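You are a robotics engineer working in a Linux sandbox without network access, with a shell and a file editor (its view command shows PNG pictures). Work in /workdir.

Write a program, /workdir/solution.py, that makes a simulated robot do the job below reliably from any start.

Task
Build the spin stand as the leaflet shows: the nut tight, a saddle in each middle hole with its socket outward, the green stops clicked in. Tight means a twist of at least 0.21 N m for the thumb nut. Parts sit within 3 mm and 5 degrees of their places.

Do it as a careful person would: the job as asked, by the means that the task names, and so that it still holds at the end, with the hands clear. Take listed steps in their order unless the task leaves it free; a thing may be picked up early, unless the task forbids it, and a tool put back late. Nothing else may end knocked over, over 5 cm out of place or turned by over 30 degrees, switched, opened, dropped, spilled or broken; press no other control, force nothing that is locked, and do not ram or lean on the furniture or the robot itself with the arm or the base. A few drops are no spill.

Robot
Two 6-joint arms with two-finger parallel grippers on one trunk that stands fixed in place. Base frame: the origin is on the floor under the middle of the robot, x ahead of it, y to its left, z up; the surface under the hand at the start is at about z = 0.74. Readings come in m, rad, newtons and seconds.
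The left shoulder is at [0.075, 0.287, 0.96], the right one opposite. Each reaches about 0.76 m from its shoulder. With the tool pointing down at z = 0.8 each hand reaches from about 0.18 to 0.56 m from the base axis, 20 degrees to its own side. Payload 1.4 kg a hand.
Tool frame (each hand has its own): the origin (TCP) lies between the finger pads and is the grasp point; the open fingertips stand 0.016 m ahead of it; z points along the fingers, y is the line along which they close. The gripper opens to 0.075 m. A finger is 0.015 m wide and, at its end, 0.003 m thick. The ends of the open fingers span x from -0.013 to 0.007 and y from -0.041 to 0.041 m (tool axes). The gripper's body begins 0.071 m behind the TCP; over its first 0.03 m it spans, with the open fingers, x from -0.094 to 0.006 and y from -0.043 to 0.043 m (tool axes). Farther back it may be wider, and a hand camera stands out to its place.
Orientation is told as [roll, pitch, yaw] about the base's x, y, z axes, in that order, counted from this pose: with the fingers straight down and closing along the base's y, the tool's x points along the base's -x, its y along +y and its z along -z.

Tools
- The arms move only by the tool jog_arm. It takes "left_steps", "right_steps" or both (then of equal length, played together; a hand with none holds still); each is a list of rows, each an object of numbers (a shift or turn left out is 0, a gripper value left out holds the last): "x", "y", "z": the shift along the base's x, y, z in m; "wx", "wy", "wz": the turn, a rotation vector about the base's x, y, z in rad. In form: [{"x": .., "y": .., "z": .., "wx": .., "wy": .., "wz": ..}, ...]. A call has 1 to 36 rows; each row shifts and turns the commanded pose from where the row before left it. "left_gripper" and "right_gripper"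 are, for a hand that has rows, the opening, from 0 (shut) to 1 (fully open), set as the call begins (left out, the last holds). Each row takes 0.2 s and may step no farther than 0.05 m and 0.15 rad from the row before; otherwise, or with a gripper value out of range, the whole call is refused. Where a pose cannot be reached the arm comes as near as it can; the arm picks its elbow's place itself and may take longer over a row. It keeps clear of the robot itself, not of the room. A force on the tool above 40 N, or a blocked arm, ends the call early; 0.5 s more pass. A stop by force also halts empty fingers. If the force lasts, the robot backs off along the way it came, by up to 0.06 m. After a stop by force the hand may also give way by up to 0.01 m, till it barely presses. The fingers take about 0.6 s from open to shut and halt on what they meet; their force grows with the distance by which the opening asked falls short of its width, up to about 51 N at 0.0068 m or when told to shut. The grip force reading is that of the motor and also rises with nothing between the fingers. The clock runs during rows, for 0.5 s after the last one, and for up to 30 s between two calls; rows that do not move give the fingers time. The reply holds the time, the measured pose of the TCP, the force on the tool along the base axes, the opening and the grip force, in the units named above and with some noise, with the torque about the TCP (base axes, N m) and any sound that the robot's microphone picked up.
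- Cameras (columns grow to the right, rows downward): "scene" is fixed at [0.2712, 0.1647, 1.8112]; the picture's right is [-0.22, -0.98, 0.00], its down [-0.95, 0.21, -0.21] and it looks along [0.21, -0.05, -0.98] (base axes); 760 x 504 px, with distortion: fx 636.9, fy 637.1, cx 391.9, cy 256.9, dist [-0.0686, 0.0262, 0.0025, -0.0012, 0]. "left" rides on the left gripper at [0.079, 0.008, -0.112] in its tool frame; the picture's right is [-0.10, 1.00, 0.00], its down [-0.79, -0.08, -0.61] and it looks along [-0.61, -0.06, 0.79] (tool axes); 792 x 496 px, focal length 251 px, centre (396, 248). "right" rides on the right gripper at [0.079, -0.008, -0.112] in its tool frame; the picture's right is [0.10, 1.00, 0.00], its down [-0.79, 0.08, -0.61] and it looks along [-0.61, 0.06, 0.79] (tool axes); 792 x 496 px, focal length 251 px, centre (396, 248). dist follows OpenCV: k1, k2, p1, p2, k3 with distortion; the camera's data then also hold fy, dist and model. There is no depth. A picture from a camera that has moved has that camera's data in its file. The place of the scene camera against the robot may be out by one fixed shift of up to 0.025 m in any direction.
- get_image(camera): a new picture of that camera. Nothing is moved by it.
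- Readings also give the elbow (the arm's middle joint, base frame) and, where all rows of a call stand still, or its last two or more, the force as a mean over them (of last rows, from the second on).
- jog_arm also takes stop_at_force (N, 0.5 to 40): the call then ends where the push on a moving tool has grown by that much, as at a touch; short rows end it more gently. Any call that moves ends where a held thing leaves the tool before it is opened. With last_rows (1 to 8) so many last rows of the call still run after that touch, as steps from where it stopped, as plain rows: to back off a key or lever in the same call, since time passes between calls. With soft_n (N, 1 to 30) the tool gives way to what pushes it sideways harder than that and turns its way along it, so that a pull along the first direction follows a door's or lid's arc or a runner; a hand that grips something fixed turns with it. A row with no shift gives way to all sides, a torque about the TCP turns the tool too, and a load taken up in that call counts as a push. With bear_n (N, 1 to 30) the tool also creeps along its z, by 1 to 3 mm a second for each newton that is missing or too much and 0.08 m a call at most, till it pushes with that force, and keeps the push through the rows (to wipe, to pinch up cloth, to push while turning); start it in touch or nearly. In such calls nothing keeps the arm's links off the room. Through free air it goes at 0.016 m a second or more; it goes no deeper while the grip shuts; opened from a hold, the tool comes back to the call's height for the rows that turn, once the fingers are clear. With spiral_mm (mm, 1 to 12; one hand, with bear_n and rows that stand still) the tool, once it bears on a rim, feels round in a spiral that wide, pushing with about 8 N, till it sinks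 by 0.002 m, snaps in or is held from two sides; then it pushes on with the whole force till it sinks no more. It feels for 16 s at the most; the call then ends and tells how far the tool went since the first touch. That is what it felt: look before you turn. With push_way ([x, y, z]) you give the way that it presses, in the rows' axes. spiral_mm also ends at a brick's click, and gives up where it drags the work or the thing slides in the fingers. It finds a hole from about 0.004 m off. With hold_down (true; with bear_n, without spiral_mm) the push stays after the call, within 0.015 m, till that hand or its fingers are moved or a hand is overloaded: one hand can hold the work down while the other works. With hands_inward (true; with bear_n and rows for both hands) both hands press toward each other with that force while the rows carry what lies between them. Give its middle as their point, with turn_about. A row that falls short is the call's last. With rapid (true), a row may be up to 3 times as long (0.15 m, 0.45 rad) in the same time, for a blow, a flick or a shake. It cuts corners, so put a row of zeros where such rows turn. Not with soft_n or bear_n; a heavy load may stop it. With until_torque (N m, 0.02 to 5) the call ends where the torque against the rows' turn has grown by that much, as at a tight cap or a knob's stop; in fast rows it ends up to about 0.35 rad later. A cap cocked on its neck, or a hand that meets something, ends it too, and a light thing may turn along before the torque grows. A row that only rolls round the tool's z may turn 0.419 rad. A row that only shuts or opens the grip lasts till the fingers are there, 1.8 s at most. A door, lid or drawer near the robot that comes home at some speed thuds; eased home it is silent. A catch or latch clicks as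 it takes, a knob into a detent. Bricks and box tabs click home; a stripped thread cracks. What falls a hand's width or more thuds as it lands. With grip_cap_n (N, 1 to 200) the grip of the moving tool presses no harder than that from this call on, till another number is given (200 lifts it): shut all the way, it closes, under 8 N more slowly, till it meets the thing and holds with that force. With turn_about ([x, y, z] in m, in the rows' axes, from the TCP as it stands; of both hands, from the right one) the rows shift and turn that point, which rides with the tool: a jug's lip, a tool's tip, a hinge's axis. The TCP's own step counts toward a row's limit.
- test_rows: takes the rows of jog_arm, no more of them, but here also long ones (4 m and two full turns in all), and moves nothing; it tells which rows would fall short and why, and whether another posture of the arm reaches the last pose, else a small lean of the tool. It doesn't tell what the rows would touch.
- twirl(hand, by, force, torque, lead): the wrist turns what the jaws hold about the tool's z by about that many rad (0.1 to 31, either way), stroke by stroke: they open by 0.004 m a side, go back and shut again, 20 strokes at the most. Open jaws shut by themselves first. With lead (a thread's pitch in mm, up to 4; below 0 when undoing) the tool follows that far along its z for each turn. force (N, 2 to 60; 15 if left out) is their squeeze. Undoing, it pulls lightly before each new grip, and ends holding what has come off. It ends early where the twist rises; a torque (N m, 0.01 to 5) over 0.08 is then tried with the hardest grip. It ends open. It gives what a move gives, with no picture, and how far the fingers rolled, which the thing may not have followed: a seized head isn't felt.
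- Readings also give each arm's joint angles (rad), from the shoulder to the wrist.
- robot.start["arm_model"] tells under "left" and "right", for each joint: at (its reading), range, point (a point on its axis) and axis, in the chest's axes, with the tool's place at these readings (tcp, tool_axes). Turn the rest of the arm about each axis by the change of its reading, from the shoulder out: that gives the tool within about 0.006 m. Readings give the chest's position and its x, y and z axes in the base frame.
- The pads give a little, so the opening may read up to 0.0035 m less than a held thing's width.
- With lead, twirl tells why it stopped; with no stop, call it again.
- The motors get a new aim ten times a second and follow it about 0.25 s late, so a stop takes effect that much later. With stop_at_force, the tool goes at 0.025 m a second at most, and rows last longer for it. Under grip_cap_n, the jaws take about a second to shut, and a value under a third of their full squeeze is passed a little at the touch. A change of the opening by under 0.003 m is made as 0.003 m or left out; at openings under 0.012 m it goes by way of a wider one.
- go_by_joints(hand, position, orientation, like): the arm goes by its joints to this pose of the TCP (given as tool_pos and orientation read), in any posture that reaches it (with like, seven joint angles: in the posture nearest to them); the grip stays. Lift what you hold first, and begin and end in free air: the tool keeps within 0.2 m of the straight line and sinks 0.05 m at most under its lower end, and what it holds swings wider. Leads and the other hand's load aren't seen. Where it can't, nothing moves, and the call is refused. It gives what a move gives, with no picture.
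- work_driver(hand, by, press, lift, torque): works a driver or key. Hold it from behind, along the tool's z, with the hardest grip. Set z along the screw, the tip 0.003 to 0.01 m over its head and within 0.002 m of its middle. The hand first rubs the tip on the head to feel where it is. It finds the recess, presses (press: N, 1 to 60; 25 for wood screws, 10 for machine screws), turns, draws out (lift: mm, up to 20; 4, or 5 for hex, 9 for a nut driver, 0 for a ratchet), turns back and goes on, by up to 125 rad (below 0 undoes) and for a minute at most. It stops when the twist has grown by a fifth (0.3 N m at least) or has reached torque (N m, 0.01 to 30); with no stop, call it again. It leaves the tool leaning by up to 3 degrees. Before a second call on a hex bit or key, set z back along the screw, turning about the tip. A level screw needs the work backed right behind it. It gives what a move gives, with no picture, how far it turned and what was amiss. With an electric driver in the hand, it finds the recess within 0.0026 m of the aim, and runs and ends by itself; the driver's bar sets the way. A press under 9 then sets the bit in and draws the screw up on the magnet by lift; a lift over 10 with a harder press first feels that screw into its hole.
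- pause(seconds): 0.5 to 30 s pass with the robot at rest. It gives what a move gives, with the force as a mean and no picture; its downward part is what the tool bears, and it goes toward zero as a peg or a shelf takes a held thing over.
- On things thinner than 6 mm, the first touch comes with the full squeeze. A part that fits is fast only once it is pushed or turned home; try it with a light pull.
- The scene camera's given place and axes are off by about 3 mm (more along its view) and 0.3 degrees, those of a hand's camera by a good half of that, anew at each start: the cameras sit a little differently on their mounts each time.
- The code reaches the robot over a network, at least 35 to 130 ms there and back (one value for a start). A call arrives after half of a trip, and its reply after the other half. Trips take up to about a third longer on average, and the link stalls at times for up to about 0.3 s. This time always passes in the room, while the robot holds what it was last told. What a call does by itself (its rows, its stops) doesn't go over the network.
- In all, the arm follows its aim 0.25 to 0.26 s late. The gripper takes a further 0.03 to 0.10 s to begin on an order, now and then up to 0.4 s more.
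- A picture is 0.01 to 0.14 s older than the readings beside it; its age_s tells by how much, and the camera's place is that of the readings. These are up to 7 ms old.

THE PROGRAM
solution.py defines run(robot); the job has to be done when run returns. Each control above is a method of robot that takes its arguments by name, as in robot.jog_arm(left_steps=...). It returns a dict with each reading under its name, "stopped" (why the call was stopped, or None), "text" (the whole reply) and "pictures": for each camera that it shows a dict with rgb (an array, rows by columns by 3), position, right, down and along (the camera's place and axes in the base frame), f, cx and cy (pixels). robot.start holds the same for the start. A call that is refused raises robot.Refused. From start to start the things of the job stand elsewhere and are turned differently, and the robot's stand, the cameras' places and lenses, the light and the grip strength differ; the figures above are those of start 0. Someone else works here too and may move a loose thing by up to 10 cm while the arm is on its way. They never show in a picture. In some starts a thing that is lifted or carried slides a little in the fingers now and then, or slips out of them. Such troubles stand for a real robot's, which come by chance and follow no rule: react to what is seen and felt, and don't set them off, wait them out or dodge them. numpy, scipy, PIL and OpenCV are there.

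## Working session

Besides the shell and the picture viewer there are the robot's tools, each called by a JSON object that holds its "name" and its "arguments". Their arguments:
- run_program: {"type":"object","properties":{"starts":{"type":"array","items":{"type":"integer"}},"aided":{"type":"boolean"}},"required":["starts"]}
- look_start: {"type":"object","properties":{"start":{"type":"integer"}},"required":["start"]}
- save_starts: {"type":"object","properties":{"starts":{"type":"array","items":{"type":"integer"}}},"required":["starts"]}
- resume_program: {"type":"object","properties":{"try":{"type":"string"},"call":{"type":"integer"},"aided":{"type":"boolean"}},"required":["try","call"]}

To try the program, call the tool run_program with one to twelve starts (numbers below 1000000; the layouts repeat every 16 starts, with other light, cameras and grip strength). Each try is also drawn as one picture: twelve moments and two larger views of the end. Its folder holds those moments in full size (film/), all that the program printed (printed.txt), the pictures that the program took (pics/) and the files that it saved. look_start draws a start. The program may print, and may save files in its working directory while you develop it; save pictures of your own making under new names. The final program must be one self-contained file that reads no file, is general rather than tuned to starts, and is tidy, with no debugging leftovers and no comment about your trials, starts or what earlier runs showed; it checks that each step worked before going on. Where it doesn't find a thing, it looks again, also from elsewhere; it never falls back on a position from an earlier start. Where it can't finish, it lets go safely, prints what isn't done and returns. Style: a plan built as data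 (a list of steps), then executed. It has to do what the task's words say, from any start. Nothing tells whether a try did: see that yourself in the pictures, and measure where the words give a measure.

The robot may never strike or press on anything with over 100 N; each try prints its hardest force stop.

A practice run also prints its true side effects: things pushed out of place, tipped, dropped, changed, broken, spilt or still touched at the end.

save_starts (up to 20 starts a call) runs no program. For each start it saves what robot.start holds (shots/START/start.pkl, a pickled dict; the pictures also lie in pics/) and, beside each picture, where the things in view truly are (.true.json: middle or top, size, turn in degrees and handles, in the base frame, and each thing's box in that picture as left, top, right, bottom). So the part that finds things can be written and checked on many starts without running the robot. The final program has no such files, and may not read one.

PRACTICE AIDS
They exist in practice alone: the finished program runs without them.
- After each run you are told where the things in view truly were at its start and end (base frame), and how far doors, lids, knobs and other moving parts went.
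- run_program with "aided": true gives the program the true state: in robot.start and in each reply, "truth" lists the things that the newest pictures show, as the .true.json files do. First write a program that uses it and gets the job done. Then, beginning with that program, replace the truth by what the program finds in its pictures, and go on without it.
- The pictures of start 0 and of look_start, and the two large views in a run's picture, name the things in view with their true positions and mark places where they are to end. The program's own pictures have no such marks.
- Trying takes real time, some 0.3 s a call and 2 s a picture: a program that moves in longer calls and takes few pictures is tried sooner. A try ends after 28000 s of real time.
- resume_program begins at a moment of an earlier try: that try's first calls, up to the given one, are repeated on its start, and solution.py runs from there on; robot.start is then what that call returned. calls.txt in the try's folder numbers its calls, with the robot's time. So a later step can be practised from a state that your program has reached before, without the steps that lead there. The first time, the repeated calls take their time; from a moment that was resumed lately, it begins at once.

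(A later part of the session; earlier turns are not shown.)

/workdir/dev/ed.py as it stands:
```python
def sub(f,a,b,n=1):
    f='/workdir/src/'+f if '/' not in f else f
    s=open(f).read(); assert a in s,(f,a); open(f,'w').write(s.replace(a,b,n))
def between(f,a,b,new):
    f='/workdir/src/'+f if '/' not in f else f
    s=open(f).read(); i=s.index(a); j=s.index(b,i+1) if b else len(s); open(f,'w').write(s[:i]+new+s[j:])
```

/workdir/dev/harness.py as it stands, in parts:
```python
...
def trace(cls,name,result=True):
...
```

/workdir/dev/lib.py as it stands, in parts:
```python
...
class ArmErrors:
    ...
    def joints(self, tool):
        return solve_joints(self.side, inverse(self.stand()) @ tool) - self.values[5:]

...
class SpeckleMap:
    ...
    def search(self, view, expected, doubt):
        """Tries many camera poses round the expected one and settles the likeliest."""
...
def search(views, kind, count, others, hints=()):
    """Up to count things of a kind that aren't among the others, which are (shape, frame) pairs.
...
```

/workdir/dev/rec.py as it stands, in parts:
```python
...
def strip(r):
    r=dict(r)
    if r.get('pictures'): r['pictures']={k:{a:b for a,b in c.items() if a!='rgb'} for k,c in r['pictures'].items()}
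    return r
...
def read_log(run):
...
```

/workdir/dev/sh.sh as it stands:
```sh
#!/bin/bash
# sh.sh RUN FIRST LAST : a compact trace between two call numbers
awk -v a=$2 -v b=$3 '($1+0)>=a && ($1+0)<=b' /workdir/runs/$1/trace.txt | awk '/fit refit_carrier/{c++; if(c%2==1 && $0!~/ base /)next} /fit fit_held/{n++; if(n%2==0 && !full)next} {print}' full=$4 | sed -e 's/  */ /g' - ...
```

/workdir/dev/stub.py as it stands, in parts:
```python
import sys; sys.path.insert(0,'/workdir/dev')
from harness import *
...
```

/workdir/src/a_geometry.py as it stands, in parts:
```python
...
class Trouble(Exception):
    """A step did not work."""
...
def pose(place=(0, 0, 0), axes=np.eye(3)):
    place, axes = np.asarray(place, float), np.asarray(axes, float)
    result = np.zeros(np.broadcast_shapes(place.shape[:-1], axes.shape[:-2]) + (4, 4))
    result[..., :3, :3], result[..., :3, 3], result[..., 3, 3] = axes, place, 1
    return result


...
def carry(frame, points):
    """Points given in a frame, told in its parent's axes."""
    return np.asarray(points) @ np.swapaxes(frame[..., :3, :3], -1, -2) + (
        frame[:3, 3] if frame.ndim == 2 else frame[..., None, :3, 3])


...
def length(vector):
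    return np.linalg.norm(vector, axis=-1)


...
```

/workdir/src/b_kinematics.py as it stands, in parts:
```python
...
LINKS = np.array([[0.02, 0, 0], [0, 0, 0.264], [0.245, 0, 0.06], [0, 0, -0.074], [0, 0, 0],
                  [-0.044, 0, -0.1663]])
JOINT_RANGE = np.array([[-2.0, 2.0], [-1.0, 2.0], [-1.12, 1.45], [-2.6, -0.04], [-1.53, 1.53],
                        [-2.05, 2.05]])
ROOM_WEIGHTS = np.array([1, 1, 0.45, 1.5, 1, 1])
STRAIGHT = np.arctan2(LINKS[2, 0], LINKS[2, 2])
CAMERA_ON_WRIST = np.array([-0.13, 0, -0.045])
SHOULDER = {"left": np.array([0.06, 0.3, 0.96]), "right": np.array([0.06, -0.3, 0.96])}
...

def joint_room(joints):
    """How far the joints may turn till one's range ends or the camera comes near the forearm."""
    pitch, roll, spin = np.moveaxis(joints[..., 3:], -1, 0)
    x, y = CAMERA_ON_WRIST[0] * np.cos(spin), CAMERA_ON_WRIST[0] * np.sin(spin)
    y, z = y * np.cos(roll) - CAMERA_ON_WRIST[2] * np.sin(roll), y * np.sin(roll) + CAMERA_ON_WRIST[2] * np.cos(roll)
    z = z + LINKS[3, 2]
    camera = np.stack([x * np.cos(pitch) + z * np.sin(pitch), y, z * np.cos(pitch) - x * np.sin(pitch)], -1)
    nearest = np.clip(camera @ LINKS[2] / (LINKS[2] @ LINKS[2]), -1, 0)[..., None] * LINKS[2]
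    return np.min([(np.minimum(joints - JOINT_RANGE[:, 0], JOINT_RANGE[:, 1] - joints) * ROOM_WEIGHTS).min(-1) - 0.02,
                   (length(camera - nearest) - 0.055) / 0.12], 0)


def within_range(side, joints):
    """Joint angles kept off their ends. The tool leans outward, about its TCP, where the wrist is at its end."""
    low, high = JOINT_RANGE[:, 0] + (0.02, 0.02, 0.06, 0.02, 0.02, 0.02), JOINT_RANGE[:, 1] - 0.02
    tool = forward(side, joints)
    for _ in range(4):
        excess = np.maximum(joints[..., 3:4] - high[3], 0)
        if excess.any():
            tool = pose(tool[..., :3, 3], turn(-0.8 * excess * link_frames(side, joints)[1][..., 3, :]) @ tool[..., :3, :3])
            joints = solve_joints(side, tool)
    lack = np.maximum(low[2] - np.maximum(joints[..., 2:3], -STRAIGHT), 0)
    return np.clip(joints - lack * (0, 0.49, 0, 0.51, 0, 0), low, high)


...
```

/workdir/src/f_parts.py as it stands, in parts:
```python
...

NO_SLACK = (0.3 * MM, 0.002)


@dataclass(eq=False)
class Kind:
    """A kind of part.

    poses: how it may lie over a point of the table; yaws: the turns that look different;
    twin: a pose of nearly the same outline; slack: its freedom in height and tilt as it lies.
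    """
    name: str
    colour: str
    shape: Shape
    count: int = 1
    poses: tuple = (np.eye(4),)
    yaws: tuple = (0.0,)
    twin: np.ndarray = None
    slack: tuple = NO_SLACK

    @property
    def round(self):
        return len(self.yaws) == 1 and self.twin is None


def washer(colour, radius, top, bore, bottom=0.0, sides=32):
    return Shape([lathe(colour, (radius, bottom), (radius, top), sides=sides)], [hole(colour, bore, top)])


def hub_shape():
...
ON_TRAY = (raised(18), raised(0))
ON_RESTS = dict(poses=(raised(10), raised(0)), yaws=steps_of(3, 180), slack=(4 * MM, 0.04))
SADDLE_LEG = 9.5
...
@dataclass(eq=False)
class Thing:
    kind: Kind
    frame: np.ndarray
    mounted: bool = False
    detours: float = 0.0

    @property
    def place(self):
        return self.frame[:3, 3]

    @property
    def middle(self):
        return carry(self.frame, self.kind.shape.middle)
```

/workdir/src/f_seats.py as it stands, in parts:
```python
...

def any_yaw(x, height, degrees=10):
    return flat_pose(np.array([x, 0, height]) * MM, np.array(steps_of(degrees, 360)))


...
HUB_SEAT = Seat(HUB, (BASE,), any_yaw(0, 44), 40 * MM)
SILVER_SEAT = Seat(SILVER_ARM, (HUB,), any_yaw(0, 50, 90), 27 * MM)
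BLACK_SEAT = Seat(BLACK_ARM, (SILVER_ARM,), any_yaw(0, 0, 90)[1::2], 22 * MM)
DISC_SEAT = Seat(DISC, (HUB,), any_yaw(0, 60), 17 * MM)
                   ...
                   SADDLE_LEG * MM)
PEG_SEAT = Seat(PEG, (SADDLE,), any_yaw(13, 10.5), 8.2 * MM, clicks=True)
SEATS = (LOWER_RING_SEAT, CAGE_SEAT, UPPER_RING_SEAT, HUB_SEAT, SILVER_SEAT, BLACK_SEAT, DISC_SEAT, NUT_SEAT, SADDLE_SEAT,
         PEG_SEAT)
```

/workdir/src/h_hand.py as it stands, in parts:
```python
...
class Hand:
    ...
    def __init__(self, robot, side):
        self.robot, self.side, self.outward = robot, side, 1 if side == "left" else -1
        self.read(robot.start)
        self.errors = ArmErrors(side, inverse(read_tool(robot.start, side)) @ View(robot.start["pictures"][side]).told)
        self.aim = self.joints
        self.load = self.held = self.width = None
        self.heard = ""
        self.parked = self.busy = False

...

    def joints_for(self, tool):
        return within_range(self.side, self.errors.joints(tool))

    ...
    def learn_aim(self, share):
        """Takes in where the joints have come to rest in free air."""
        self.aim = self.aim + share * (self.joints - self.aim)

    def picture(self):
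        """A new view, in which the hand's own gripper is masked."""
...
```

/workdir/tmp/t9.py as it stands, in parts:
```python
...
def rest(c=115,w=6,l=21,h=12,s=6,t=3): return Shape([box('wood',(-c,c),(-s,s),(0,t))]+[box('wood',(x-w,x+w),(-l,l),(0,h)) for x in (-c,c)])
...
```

```bash
cd /workdir; cp -r src src_028; cat > /tmp/e1.py <<'E'
import sys; sys.path.insert(0,'/workdir/dev')
from ed import *
# ---- kinematics
between('b_kinematics.py','def joint_room','def within_range','''def joint_room(side, joints):
    """How far the joints may turn till a range ends, or the camera nears the forearm, or the wrist the trunk."""
    swing, lift, elbow, pitch, roll, spin = np.moveaxis(joints, -1, 0)
    x, y = CAMERA_ON_WRIST[0] * np.cos(spin), CAMERA_ON_WRIST[0] * np.sin(spin)
    y, z = y * np.cos(roll) - CAMERA_ON_WRIST[2] * np.sin(roll), y * np.sin(roll) + CAMERA_ON_WRIST[2] * np.cos(roll)
    z = z + LINKS[3, 2]
    camera = np.stack([x * np.cos(pitch) + z * np.sin(pitch), y, z * np.cos(pitch) - x * np.sin(pitch)], -1)
    nearest = np.clip(camera @ LINKS[2] / (LINKS[2] @ LINKS[2]), -1, 0)[..., None] * LINKS[2]
    out = LINKS[0, 0] + length(LINKS[1]) * np.sin(lift) + length(LINKS[2]) * np.sin(lift + elbow + STRAIGHT)
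    wrist = np.hypot(SHOULDER[side][0] + out * np.cos(swing), 0.7 * (SHOULDER[side][1] + out * np.sin(swing)))
    return np.min([(np.minimum(joints - JOINT_RANGE[:, 0], JOINT_RANGE[:, 1] - joints) * ROOM_WEIGHTS).min(-1) - 0.02,
                   (length(camera - nearest) - 0.055) / 0.12, (wrist - 0.215) / 0.22], 0)


''')
# ---- seats
between('f_seats.py','@dataclass','def any_yaw','''@dataclass
class Seat:
    """Where a kind belongs: at one of some poses on a carrier. It engages from travel above them.

    drop is how far above them it may be let go; below zero, how much room the fingers need to spare.
    """
    kind: Kind
    carriers: tuple
    poses: np.ndarray
    travel: float
    drop: float = 5 * MM
    clicks: bool = False


''')
sub('f_seats.py','any_yaw(0, 50, 90), 27 * MM)','any_yaw(0, 50, 90), 27 * MM, 8 * MM)')
sub('f_seats.py','[1::2], 22 * MM)','[1::2], 22 * MM, 8 * MM)')
sub('f_seats.py','8.2 * MM, clicks=True)','8.2 * MM, -2.5 * MM, clicks=True)')
sub('f_seats.py','''         PEG_SEAT)
''','''         PEG_SEAT)
ON_TABLE = Seat(None, (), None, 10 * MM)
''')
sub('f_parts.py','''class Thing:
    kind: Kind
    frame: np.ndarray
    mounted: bool = False
''','''class Thing:
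    """A thing at its pose. A mounted one is fast once it is screwed tight or clicked in."""
    kind: Kind
    frame: np.ndarray
    mounted: bool = False
    fast: bool = False
''')
sub('f_parts.py','''        return carry(self.frame, self.kind.shape.middle)
''','''        return carry(self.frame, self.kind.shape.middle)

    @property
    def aloft(self):
        return self.place[2] > STAND_LEVEL
''')
sub('f_parts.py','''NO_SLACK = (0.3 * MM, 0.002)
''','''NO_SLACK = (0.3 * MM, 0.002)
SLACK = (4 * MM, 0.04)
STAND_LEVEL = TABLE + 26 * MM
''')
sub('f_parts.py','slack=(4 * MM, 0.04))','slack=SLACK)')
# ---- hand
sub('h_hand.py','''        self.heard = ""
        self.parked''','''        self.heard, self.setbacks = "", []
        self.parked''')
sub('h_hand.py','''    def joints_for(self, tool):''','''    @property
    def held_up(self):
        """How far above its aim the tool has come to rest."""
        return (self.tool - self.aimed)[2, 3]

    def room(self, tools):
        return joint_room(self.side, self.errors.joints(tools))

    def joints_for(self, tool):''')
sub('h_hand.py','''        """Takes in where the joints have come to rest in free air."""
''','''        """Takes in where the joints have come to rest in free air."""
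        if self.force[2] > 16 and self.held_up > 4 * MM:
            raise Trouble(f"the {self.side} hand has come down on something")
''')
E
python3 /tmp/e1.py; for r in runs/028_* runs/02[0-7]_*; do grep -hE "go.follow|align.sink_to" $r/trace.txt; done | python3 -c "
import sys,re,numpy as np
R=[]
for l in sys.stdin:
    m=re.search(r'(go.follow|sink_to).*trail\[(.*?)\] F\[(.*?)\]',l)
    R.append([m[1]=='go.follow']+list(map(float,m[2].split()))+list(map(float,m[3].split())))
R=np.array(R); np.set_printoptions(precision=1,suppress=True)
for g in (1,0):
    a=R[R[:,0]==g]; print(len(a)); print(np.percentile(a[:,1:],[0,1,10,50,90,99,100],axis=0))
print(R[R[:,6]>11])
"
```

```text
677
[[ -23.2 -118.7  -26.6  -10.    -8.2   -4.8]
 [  -9.2   -6.7   -8.    -9.3   -5.8   -3.4]
 [  -4.3   -3.6   -4.1   -7.1   -3.5   -2.3]
 [  -0.4   -0.6    0.    -1.2    0.    -0.2]
 [   4.4    3.2    2.9    5.8    3.4    1.8]
 [   7.2    5.5    9.3    8.4    6.1    2.8]
 [  73.5   35.7   71.7   10.6    9.3   20.7]]
695
[[-15.2 -19.7 -12.4 -11.3  -8.7  -5.3]
 [ -4.6  -2.3  -5.1 -10.   -7.7  -3.7]
 [ -1.2  -0.7  -1.7  -6.3  -2.9  -1.2]
 [  0.1   0.2   0.   -0.6   0.2   1.2]
 [  1.9   2.5   1.9   3.2   3.1   2.6]
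 [  4.6   4.6   5.6   8.8   8.3   3.7]
 [ 14.1  16.7  13.3   9.7   9.8  19.5]]
[[  1.  -11.6  -2.4  14.3   2.4   3.5  20.7]
 [  0.    2.9   8.8  -2.4  -1.1   4.3  19.5]
 [  0.  -15.2 -19.7  13.3  -0.4   8.3  14.8]]grep: runs/021_start0/trace.txt: No such file or directory
```

```bash
cd /workdir; python3 - <<'E'
import sys,re,glob,numpy as np
sys.path.insert(0,'dev')
from rec import *
for f in sorted(glob.glob('runs/02*/trace.txt')):
    run=f.split('/')[1]; L=None
    for l in open(f):
        m=re.search(r'^ *(\d+).*(follow|sink_to).*trail\[(.*?)\] F\[(.*?)\]',l)
        if m and np.linalg.norm(list(map(float,m[3].split())))>13:
            L=L or read_log(run)
            t=[e[3]['text'] for e in L if e[0]==int(m[1]) and e[1]=='jog_arm'][0]
            print(run,re.sub(' +',' ',l.strip())[:100],'||',t[:t.find('time')][:160].replace('\n',' '))
E
```

```text
020_start11 422 go.follow r rows21 trail[ 73.5 -118.7 71.7] F[-6.6 -5.6 -1.4] Tz-0.08 open43.2 || 
020_start11 424 align.sink_to r rows23 trail[-15.2 -19.7 13.3] F[-0.4 8.3 14.8] Tz0.02 open43.6 || 
020_start11 428 align.sink_to r rows79 trail[ 14.1 16.7 -12.4] F[-1.0 -0.9 2.1] Tz0.02 open43.2 || 
023_start11 527 glide_to.follow r rows3 trail[-1.8 1.5 12.8] F[-6.7 -2.5 13.5] Tz0.05 open14.0 || 
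023_start11 528 glide_to.follow r rows3 trail[-2.0 2.0 14.3] F[-6.9 -2.2 13.6] Tz0.05 open14.0 || 
023_start11 529 glide_to.follow r rows3 trail[-2.3 2.0 14.2] F[-4.7 -2.8 13.2] Tz-0.04 open14.0 heard: snap || 
023_start11 533 glide_to.follow r rows4 trail[ 8.9 -1.7 -14.4] F[ 0.6 -0.6 -3.2] Tz0.02 open23.2 || 
025_start0 79 glide_to.follow r rows4 trail[ 3.7 -7.0 -12.6] F[ 0.3 -0.6 -2.1] Tz0.04 open43.4 || 
025_start0 192 glide_to.follow l rows7 trail[12.2 0.9 16.7] F[-8.2 0.4 14.5] Tz0.02 open33.6 || 
028_start18 492 align.sink_to l rows10 trail[-12.2 3.8 -3.7] F[-0.2 0.4 2.2] Tz0.08 open38.6 || 
028_start18 501 glide_to.follow l rows13 trail[-12.0 3.7 -7.5] F[-5.1 0.8 0.1] Tz-0.01 open38.6 || 
028_start18 503 align.sink_to l rows10 trail[-13.8 6.6 -5.9] F[-1.8 0.6 7.7] Tz0.07 open38.6 || 
028_start18 618 go.follow l rows11 trail[-11.6 -2.4 14.3] F[ 2.4 3.5 20.7] Tz0.11 open44.6 || 
028_start18 622 align.sink_to l rows9 trail[ 7.6 -4.6 -9.5] F[-2.5 -0.6 3.4] Tz0.05 open47.0 || 
028_start21 221 glide_to.follow r rows4 trail[ -4.9 -17.0 -16.8] F[ 0.7 1.1 -3.3] Tz0.01 open43.0 || 
028_start21 223 park.follow r rows22 trail[ -1.1 -18.7 -13.5] F[ 2.7 -3.2 1.1] Tz-0.02 open43.0 || 
028_start21 326 go.follow r rows14 trail[ -3.7 -21.3 -11.7] F[-3.1 -3.2 -1.6] Tz0.04 open75.0 || 
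028_start22 92 glide_to.follow r rows4 trail[ -6.8 -9.1 -13.7] F[ 0.6 0.6 -3.8] Tz0.02 open43.4 || 
028_start22 94 park.follow r rows21 trail[ -5.7 -11.4 -10.9] F[ 3.1 -3.0 1.1] Tz-0.04 open43.4 || 
028_start22 185 go.follow l rows8 trail[-10.1 4.7 -8.5] F[ 3.2 -4.3 -1.3] Tz-0.02 open35.6 || 
028_start22 198 go.follow r rows19 trail[-10.4 -11.0 -7.6] F[-2.9 -0.3 1.0] Tz-0.06 open36.4 || 
028_start22 333 glide_to.follow r rows5 trail[14.7 0.1 0.9] F[-5.9 -4.9 -1.4] Tz-0.03 open29.4 || 
028_start23 160 go.follow l rows13 trail[ 16.8 -32.7 23.1] F[-2.1 0.4 1.0] Tz-0.10 open0.0 || 
028_start23 163 glide_to.follow l rows4 trail[-20.6 33.0 -26.4] F[ 7.9 1.6 -1.5] Tz-0.02 open10.1 || 
028_start23 164 park.follow l rows16 trail[-18.0 36.0 -29.3] F[2.8 2.6 1.1] Tz0.05 open10.1 || 
028_start23 166 go.follow l rows12 trail[-23.2 35.7 -26.6] F[0.3 1.1 1.6] Tz-0.05 open75.0 || 
028_start23 228 go.follow l rows4 trail[ 5.8 4.4 12.5] F[-6.1 1.8 0.7] Tz0.00 open0.0 || 
028_start29 184 go.follow l rows3 trail[-10.0 3.8 -10.7] F[ 4.7 -0.3 -2.9] Tz0.06 open0.0 || 
028_start29 228 go.follow l rows5 trail[ 8.7 -0.6 11.2] F[-7.5 -0.6 1.0] Tz0.06 open0.0 || 
```

```bash
cd /workdir; grep -n "feel_down" runs/02*/trace.txt | sed 's/  */ /g' | cut -c1-150 | head -40; dev/sh.sh 028_start22 84 94; dev/sh.sh 028_start21 212 223
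```

```text
runs/022_start11/trace.txt:271: 518 lower.feel_down r rows2 trail[ 5.7 -3.8 -0.3] F[-2.2 -0.5 6.4] Tz0.04 open14.0
runs/025_start0/trace.txt:175: 76 lower.feel_down r rows2 trail[ -1.2 -1.8 -16.6] F[-1.4 -1.5 5.9] Tz0.04 open32.3
runs/028_start17/trace.txt:477: 197 lower.feel_down l rows2 trail[0.0 0.0 0.0] F[0.0 0.6 4.5] Tz-0.02 open21.8 stopped=stopped in row 2 (left hand): i
runs/028_start17/trace.txt:520: 211 lower.feel_down l rows2 trail[0.0 0.0 0.0] F[-1.2 0.2 4.0] Tz0.00 open21.4 stopped=stopped in row 2 (left hand): i
runs/028_start17/trace.txt:602: 244 lower.feel_down l rows2 trail[ 1.0 -2.2 4.5] F[-2.0 0.8 4.8] Tz0.01 open23.1
runs/028_start17/trace.txt:652: 261 lower.feel_down l rows2 trail[3.3 3.3 6.3] F[-1.4 1.6 4.8] Tz-0.02 open23.1
runs/028_start18/trace.txt:557: 235 lower.feel_down l rows2 trail[0.0 0.0 0.0] F[-0.2 -0.0 4.7] Tz0.01 open21.3 stopped=stopped in row 2 (left hand): 
runs/028_start18/trace.txt:605: 250 lower.feel_down l rows2 trail[0.0 0.0 0.0] F[ 0.9 -0.5 4.0] Tz0.00 open21.6 stopped=stopped in row 2 (left hand): 
runs/028_start18/trace.txt:834: 344 lower.feel_down r rows2 trail[0.0 0.0 0.0] F[-1.6 -0.4 4.5] Tz-0.03 open21.3 stopped=stopped in row 2 (right hand)
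runs/028_start18/trace.txt:889: 362 lower.feel_down r rows2 trail[0.0 0.0 0.0] F[-0.6 -0.3 4.7] Tz0.01 open21.3 stopped=stopped in row 2 (right hand):
runs/028_start18/trace.txt:944: 380 lower.feel_down r rows2 trail[0.0 0.0 0.0] F[-1.5 -2.1 3.0] Tz-0.02 open21.3
runs/028_start18/trace.txt:1080: 436 lower.feel_down r rows2 trail[ 7.1 -1.4 3.7] F[-0.9 -0.1 4.8] Tz0.04 open21.1
runs/028_start18/trace.txt:1138: 457 lower.feel_down r rows2 trail[0.0 0.0 0.0] F[-1.4 0.5 4.7] Tz0.01 open21.1 stopped=stopped in row 2 (right hand):
runs/028_start18/trace.txt:1218: 488 lower.feel_down l rows2 trail[-1.1 -5.9 5.8] F[-0.8 0.3 6.3] Tz-0.01 open38.6
runs/028_start18/trace.txt:1254: 499 lower.feel_down l rows2 trail[-2.8 -3.4 5.1] F[-0.5 0.3 6.1] Tz0.03 open38.6
runs/028_start18/trace.txt:1647: 676 lower.feel_down l rows2 trail[0.0 0.0 0.0] F[ 0.3 -0.1 5.8] Tz-0.01 open31.3 stopped=stopped in row 2 (left hand)
runs/028_start21/trace.txt:500: 218 lower.feel_down r rows2 trail[ 0.1 -3.5 -10.7] F[-1.3 0.2 5.9] Tz-0.07 open32.0
runs/028_start21/trace.txt:574: 248 lower.feel_down l rows2 trail[ 0.9 -0.1 -6.3] F[-0.9 1.4 4.5] Tz-0.04 open55.0
runs/028_start21/trace.txt:663: 283 lower.feel_down l rows2 trail[0.0 0.0 0.0] F[-1.1 0.6 3.2] Tz0.04 open23.0 stopped=stopped in row 2 (left hand): i
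runs/028_start21/trace.txt:719: 302 lower.feel_down l rows2 trail[0.0 0.0 0.0] F[0.9 0.4 3.0] Tz0.02 open22.5 stopped=stopped in row 2 (left hand): it
runs/028_start22/trace.txt:203: 89 lower.feel_down r rows2 trail[ -2.1 1.2 -39.9] F[-1.5 -0.3 5.7] Tz0.05 open32.5
runs/028_start22/trace.txt:270: 118 lower.feel_down l rows2 trail[1.5 1.4 1.8] F[-0.4 -0.2 6.8] Tz-0.09 open32.5
runs/028_start22/trace.txt:357: 153 lower.feel_down l rows2 trail[ 0.2 5.6 -5.1] F[-0.8 -0.2 4.3] Tz-0.11 open55.1
runs/028_start22/trace.txt:426: 180 lower.feel_down l rows2 trail[-0.9 3.7 -0.3] F[0.6 0.6 4.6] Tz0.06 open21.6
runs/028_start22/trace.txt:521: 219 lower.feel_down r rows2 trail[0.0 0.0 0.0] F[-0.8 -0.5 4.2] Tz0.01 open21.6 stopped=stopped in row 2 (right hand):
runs/028_start22/trace.txt:578: 240 lower.feel_down r rows2 trail[0.0 0.0 0.0] F[-0.9 -0.9 4.2] Tz0.01 open21.6 stopped=stopped in row 2 (right hand):
runs/028_start22/trace.txt:801: 330 lower.feel_down r rows2 trail[ 3.5 -2.1 -3.9] F[-1.1 -0.8 4.8] Tz0.00 open21.3
runs/028_start22/trace.txt:880: 358 lower.feel_down r rows2 trail[0.0 0.0 0.0] F[-0.8 -0.1 5.5] Tz0.03 open38.5 stopped=stopped in row 2 (right hand):
runs/028_start22/trace.txt:957: 387 lower.feel_down l rows2 trail[0.0 0.0 0.0] F[-1.3 0.4 5.8] Tz0.00 open30.7 stopped=stopped in row 2 (left hand): i
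runs/028_start23/trace.txt:355: 155 lower.feel_down l rows2 trail[ -1.8 3.1 -20.4] F[0.1 1.1 4.0] Tz0.00 open54.9
runs/028_start29/trace.txt:370: 161 lower.feel_down l rows2 trail[ -2.8 3.0 -19.1] F[-0.3 0.7 4.0] Tz-0.09 open54.7
 84 lk 26/30 sd0.42 tool [456.6 104.4 103.4] y40 l28 r-0
 84 H ball cage q0.70 n105 d[0.5 0.8 -0.2]mm [0.5 -0.1 -0.1]deg
 84 C base q0.57 n433 d[-0.2 -0.4 -0.1]mm [-0.0 -0.1 0.0]deg
 85 sink r rows10 trail[-0.3 -0.1 0.3] F[3.2 4.2 0.9] open32.5
 86 lk 25/29 sd0.42 tool [456.6 103.6 103.8] y40 l28 r-0
 86 H ball cage q0.72 n105 d[0.8 1.1 -0.4]mm [0.5 -0.1 -0.1]deg
 86 C base q0.55 n434 d[-0.3 -0.4 0.0]mm [-0.0 -0.1 0.0]deg
 86 -> [457.3 103.7 103.3] y40 l28 r-0
 86 lower right [457.3 103.7 103.3] y40 l28 r-0 0.0475
 87 glide r rows7 trail[0.2 0.6 3.2] F[-6.5 -6.1 0.6] open32.5
 88 glide r rows4 trail[0.7 0.8 4.6] F[-1.0 -0.2 1.9] open32.5
 89 lower.feel_down r rows2 trail[-2.1 1.2 -39.9] F[-1.5 -0.3 5.7] open32.5
 89 height_over right base@[458 105 0] [0.0 0.0 -706.0] y10 l180 r0
 90 lk 9/15 sd0.62 tool [457.4 104.2 51.0] y39 l32 r1
 90 H ball cage q0.81 n84 d[-0.5 -0.3 0.7]mm [-0.6 0.7 -0.2]deg
 90 C base q0.52 n469 d[-0.3 0.2 -0.1]mm [-0.1 -0.0 -0.0]deg
 90 -> 0.001155
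 90 let_go right 0.007
 91 let_go.set_opening r rows1 trail[-1.8 -4.2 -2.7] F[-3.5 -4.5 3.7] open43.4
 92 glide r rows4 trail[-6.8 -9.1 -13.7] F[0.6 0.6 -3.8] open43.4
 92 check_seated right ball cage@[458 105 34]
 93 lk 14/19 sd0.55 tool [449.9 94.1 60.0] y38 l29 r-0
 93 fit fit_mounted ball cage q0.80 n81 d[0.5 0.3 0.6]mm [0.0 -0.8 0.0]deg
 93 === state m2 at call 93 cpu 29
 93 === step 5 the upper bearing ring
 93 mount bearing ring
 93 fetch bearing ring
 93 take [left bearing ring@[483 -91 18] [477.6 -92.7 30.4] y-160 l-28 r0 open50 turn0 c1.7]
 93 reach [left bearing ring@[483 -91 18] [477.6 -92.7 30.4] y-160 l-28 r0 open50 turn0 c1.7]
 93 go left [477.6 -92.6 110.4] y-160 l-28 r0 0.05
 94 park.follow r rows21 trail[-5.7 -11.4 -10.9] F[3.1 -3.0 1.1] open43.4
 212 sink r rows11 trail[0.0 -0.0 -2.2] F[-2.0 -0.2 -2.5] open34.3
 213 lk 16/21 sd0.50 tool [506.1 104.1 103.1] y40 l32 r0
 213 H bearing ring q0.24 n109 d[4.0 3.3 -1.4]mm [3.3 -3.9 0.1]deg
 213 C base q0.61 n416 d[-0.4 -0.5 -0.1]mm [-0.0 -0.1 -0.0]deg
 213 -> [505.5 103.9 105.8] y40 l32 r0
 213 lower right [505.5 103.9 105.8] y40 l32 r0 0.045
 214 glide r rows7 trail[-0.3 -0.3 3.1] F[1.9 2.7 2.8] open34.3
 215 glide r rows4 trail[-0.9 -0.3 1.7] F[3.4 2.8 1.3] open34.3
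 216 glide r rows5 trail[-0.5 -1.0 2.8] F[1.4 2.5 1.6] open34.3
 217 glide r rows6 trail[-0.9 -0.9 4.7] F[1.0 1.0 2.4] open34.3
 218 lower.feel_down r rows2 trail[0.1 -3.5 -10.7] F[-1.3 0.2 5.9] open32.0
 218 height_over right base@[508 106 0] [0.0 0.0 -700.0] y10 l180 r0
 219 lk 8/10 sd0.66 tool [506.3 102.8 57.2] y40 l38 r3
 219 H bearing ring q0.64 n89 d[-0.6 -0.5 0.8]mm [-3.8 3.2 0.2]deg
 219 C base q0.48 n456 d[-0.2 -0.6 -0.0]mm [-0.1 -0.0 0.0]deg
 219 -> 0.0002996
 219 let_go right 0.007
 220 let_go.set_opening r rows1 trail[-4.7 -8.7 -6.6] F[-2.5 1.1 2.3] open43.2
 221 glide r rows4 trail[-4.9 -17.0 -16.8] F[0.7 1.1 -3.3] open43.0
 221 check_seated right bearing ring@[508 106 40]
 222 lk 10/12 sd0.59 tool [501.7 82.5 62.7] y39 l34 r1
 222 fit fit_mounted bearing ring q0.60 n68 d[0.3 -0.3 0.4]mm [-0.1 0.4 0.0]deg
 222 === state m3 at call 222 cpu 66
 222 === step 6 the red hub
 222 mount red hub
 222 fetch red hub
 222 take [left red hub@[381 308 0] [380.8 309.6 58.5] y104 l-4 r0 open70 turn0 c0.2]
 222 reach [left red hub@[381 308 0] [380.8 309.6 58.5] y104 l-4 r0 open70 turn0 c0.2]
 222 go left [380.8 309.6 138.5] y104 l-4 r0 0.0696
 223 park.follow r rows22 trail[-1.1 -18.7 -13.5] F[2.7 -3.2 1.1] open43.0
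```

```bash
cd /workdir; dev/sh.sh 028_start22 355 362 | grep -vE " (H|C|lk) "; dev/sh.sh 028_start22 385 391| grep -vE " (H|C|lk) "; dev/sh.sh 028_start22 116 121| grep -vE " (H|C|lk) ";  dev/sh.sh 028_start22 151 156| grep -vE " (H|C|lk) "; dev/sh.sh 028_start18 674 680| grep -vE " (H|C|lk) "; python3 - <<'E'
import sys; sys.path.insert(0,'dev')
from rec import *
for run,cs in (('028_start22',(89,118,153,180,219,358,387)),('028_start18',(676,))):
    L=read_log(run)
    for e in L:
        if e[0] in cs and e[1]=='jog_arm': print(e[0],e[3]['stopped'],'|',[l for l in e[3]['text'].split('\n') if not l.startswith(('left_','right_','time','chest'))], e[3]['time'])
E
```

```text
 355 sink r rows15 trail[1.6 0.6 0.5] F[-5.1 -6.7 -0.8] open38.5
 356 -> [455.4 105.6 137.8] y171 l-24 r-0
 356 lower right [455.4 105.6 137.8] y171 l-24 r-0 0.013
 357 glide r rows8 trail[2.9 -0.5 4.5] F[1.7 6.3 5.1] open38.5
 358 lower.feel_down r rows2 trail[0.0 0.0 0.0] F[-0.8 -0.1 5.5] open38.5 stopped=stopped in row 2 (right hand): it sank and bears again, or is held f
 358 height_over right red hub@[458 105 44] [0.0 0.0 -680.0] y-30 l180 r0
 359 -> 0.006716
 359 let_go right 0.007
 360 let_go.set_opening r rows1 trail[0.5 -0.1 0.1] F[2.4 4.9 2.5] open46.5
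 361 glide r rows4 trail[1.2 0.7 -3.2] F[-1.4 -0.7 -3.1] open46.5
 361 check_seated right clamp disc@[459 105 104]
 362 fit fit_mounted clamp disc q0.77 n82 d[2.6 1.6 0.3]mm [-0.2 0.0 -0.0]deg
 362 === state m7 at call 362 cpu 82
 362 === step 10 the thumb nut
 362 mount thumb nut
 362 fetch thumb nut
 362 take [left thumb nut@[358 -37 0] [357.2 -37.4 18.8] y-120 l-0 r0 open45 turn0 c0.1]
 362 reach [left thumb nut@[358 -37 0] [357.2 -37.4 18.8] y-120 l-0 r0 open45 turn0 c0.1]
 362 go left [357.2 -37.4 98.8] y-120 l-0 r0 0.045
 385 -> [459.4 103.3 145.1] y-116 l1 r-0
 385 lower left [459.4 103.3 145.1] y-116 l1 r-0 0.0065
 386 glide l rows8 trail[0.5 1.7 6.4] F[3.0 -1.9 12.5] open30.7
 387 lower.feel_down l rows2 trail[0.0 0.0 0.0] F[-1.3 0.4 5.8] open30.7 stopped=stopped in row 2 (left hand): it sank and bears again, or is held fro
 387 height_over left red hub@[458 105 44] [0.0 0.0 -668.5] y-60 l180 r0
 388 -> 0.0008852
 388 let_go left 0.007
 389 let_go.set_opening l rows1 trail[1.2 -0.4 0.5] F[-5.1 3.6 -0.3] open37.7
 390 glide l rows4 trail[1.5 -0.9 -2.9] F[-0.5 0.9 -2.5] open37.7
 390 check_seated left thumb nut@[458 105 115]
 391 fit fit_mounted thumb nut q0.70 n103 d[1.7 1.1 -1.0]mm [0.2 -0.1 -0.0]deg
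 391 === state m8 at call 391 cpu 84
 391 === step 11 tightening the thumb nut
 391 tighten
 391 reach [right black arm@[458 105 94] [392.1 -24.0 107.5] y63 l52 r0 open36 turn0 c1.3]
 391 go right [392.2 -24.1 147.5] y63 l52 r0 0.036
 116 glide l rows6 trail[0.5 -0.1 0.3] F[-0.5 0.1 2.7] open32.5
 117 glide l rows4 trail[0.9 0.7 4.0] F[-3.3 1.7 7.1] open32.5
 118 lower.feel_down l rows2 trail[1.5 1.4 1.8] F[-0.4 -0.2 6.8] open32.5
 118 height_over left base@[458 105 0] [0.0 0.0 -700.0] y20 l180 r0
 119 -> 0.003858
 119 let_go left 0.007
 120 let_go.set_opening l rows1 trail[-1.1 -3.0 -6.0] F[-3.4 2.3 3.6] open42.6
 121 glide l rows4 trail[-0.8 -3.6 -10.6] F[0.5 -0.5 -2.3] open42.6
 121 check_seated left bearing ring@[459 105 40]
 151 glide l rows5 trail[-0.7 0.5 3.0] F[0.4 0.0 -0.1] open55.1
 152 glide l rows6 trail[-0.8 0.4 4.7] F[-3.8 1.4 -0.6] open55.1
 153 lower.feel_down l rows2 trail[0.2 5.6 -5.1] F[-0.8 -0.2 4.3] open55.1
 153 height_over left base@[458 105 0] [0.0 0.0 -696.0] y120 l180 r0
 154 -> 0.001219
 154 let_go left 0.007
 155 let_go.set_opening l rows1 trail[-2.5 1.6 -0.4] F[-1.7 -0.4 0.6] open63.2
 156 glide l rows4 trail[-7.7 2.9 -5.0] F[0.8 -1.2 -2.9] open62.9
 156 check_seated left red hub@[459 105 44]
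 674 glide l rows8 trail[-0.8 -0.5 2.7] F[0.6 0.4 8.5] open31.3
 675 glide l rows3 trail[-0.8 0.6 6.5] F[-0.3 0.5 17.7] open31.3
 676 lower.feel_down l rows2 trail[0.0 0.0 0.0] F[0.3 -0.1 5.8] open31.3 stopped=stopped in row 2 (left hand): it sank and bears again, or is held fro
 676 height_over left silver arm@[464 166 94] [100.0 0.0 -739.5] y-0 l180 r0
 677 -> -0.0001462
 677 let_go left 0.007
 678 let_go.set_opening l rows1 trail[-0.0 -0.1 -0.0] F[0.7 -0.5 1.8] open39.2
 679 glide l rows4 trail[1.0 0.1 -2.7] F[-0.5 0.1 -3.5] open39.2
 679 check_seated left saddle@[418 255 94]
 680 fit fit_mounted saddle q0.89 n142 d[-0.4 1.6 1.1]mm [-1.0 -0.1 -0.4]deg
 680 === state m9 at call 680 cpu 117
 680 mount saddle
 680 fetch saddle
 680 take [left saddle@[503 408 0] [501.7 407.8 20.3] y2 l16 r0 open46 turn0 c0.6]
 680 reach [left saddle@[503 408 0] [501.7 407.8 20.3] y2 l16 r0 open46 turn0 c0.6]
 680 go left [501.7 407.7 100.3] y2 l16 r0 0.0458
89 None | ["right joints allow a turn about the tool's z of: [1.92, -2.269]", 'the right tool went since the first touch: [-0.0006, -0.0005, -0.0005]'] 181.0
118 None | ["left joints allow a turn about the tool's z of: [0.175, -3.84]", 'the left tool went since the first touch: [0.0005, 0.0001, -0.0011]'] 243.6
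153 None | ["left joints allow a turn about the tool's z of: [2.967, -1.047]", 'the left tool went since the first touch: [0.0016, 0.0022, -0.0004]'] 312.6
180 None | ["left joints allow a turn about the tool's z of: [2.967, -1.222]", 'the left tool went since the first touch: [-0.0009, 0.0017, -0.004]'] 365.9
219 stopped in row 2 (right hand): it sank and bears again, or is held from two sides; the commanded pose is now the measured one | ["right joints allow a turn about the tool's z of: [2.269, -1.92]", 'the right tool went since the first touch: [0.0014, 0.0006, -0.01]', 'stopped in row 2 (right hand): it sank and bears again, or is held from two sides; the commanded pose is now the measured one'] 437.3
358 stopped in row 2 (right hand): it sank and bears again, or is held from two sides; the commanded pose is now the measured one | ["right joints allow a turn about the tool's z of: [0.524, 0.0]", 'the right tool went since the first touch: [-0.0001, 0.0033, -0.0106]', 'stopped in row 2 (right hand): it sank and bears again, or is held from two sides; the commanded pose is now the measured one'] 728.8
387 stopped in row 2 (left hand): it sank and bears again, or is held from two sides; the commanded pose is now the measured one | ["left joints allow a turn about the tool's z of: [0.524, -3.665]", 'the left tool went since the first touch: [0.002, 0.0006, -0.0055]', 'stopped in row 2 (left hand): it sank and bears again, or is held from two sides; the commanded pose is now the measured one'] 788.3
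676 stopped in row 2 (left hand): it sank and bears again, or is held from two sides; the commanded pose is now the measured one | ["left joints allow a turn about the tool's z of: [1.047, -3.142]", 'the left tool went since the first touch: [-0.0024, 0.005, -0.0076]', 'stopped in row 2 (left hand): it sank and bears again, or is held from two sides; the commanded pose is now the measured one'] 1393.6
```

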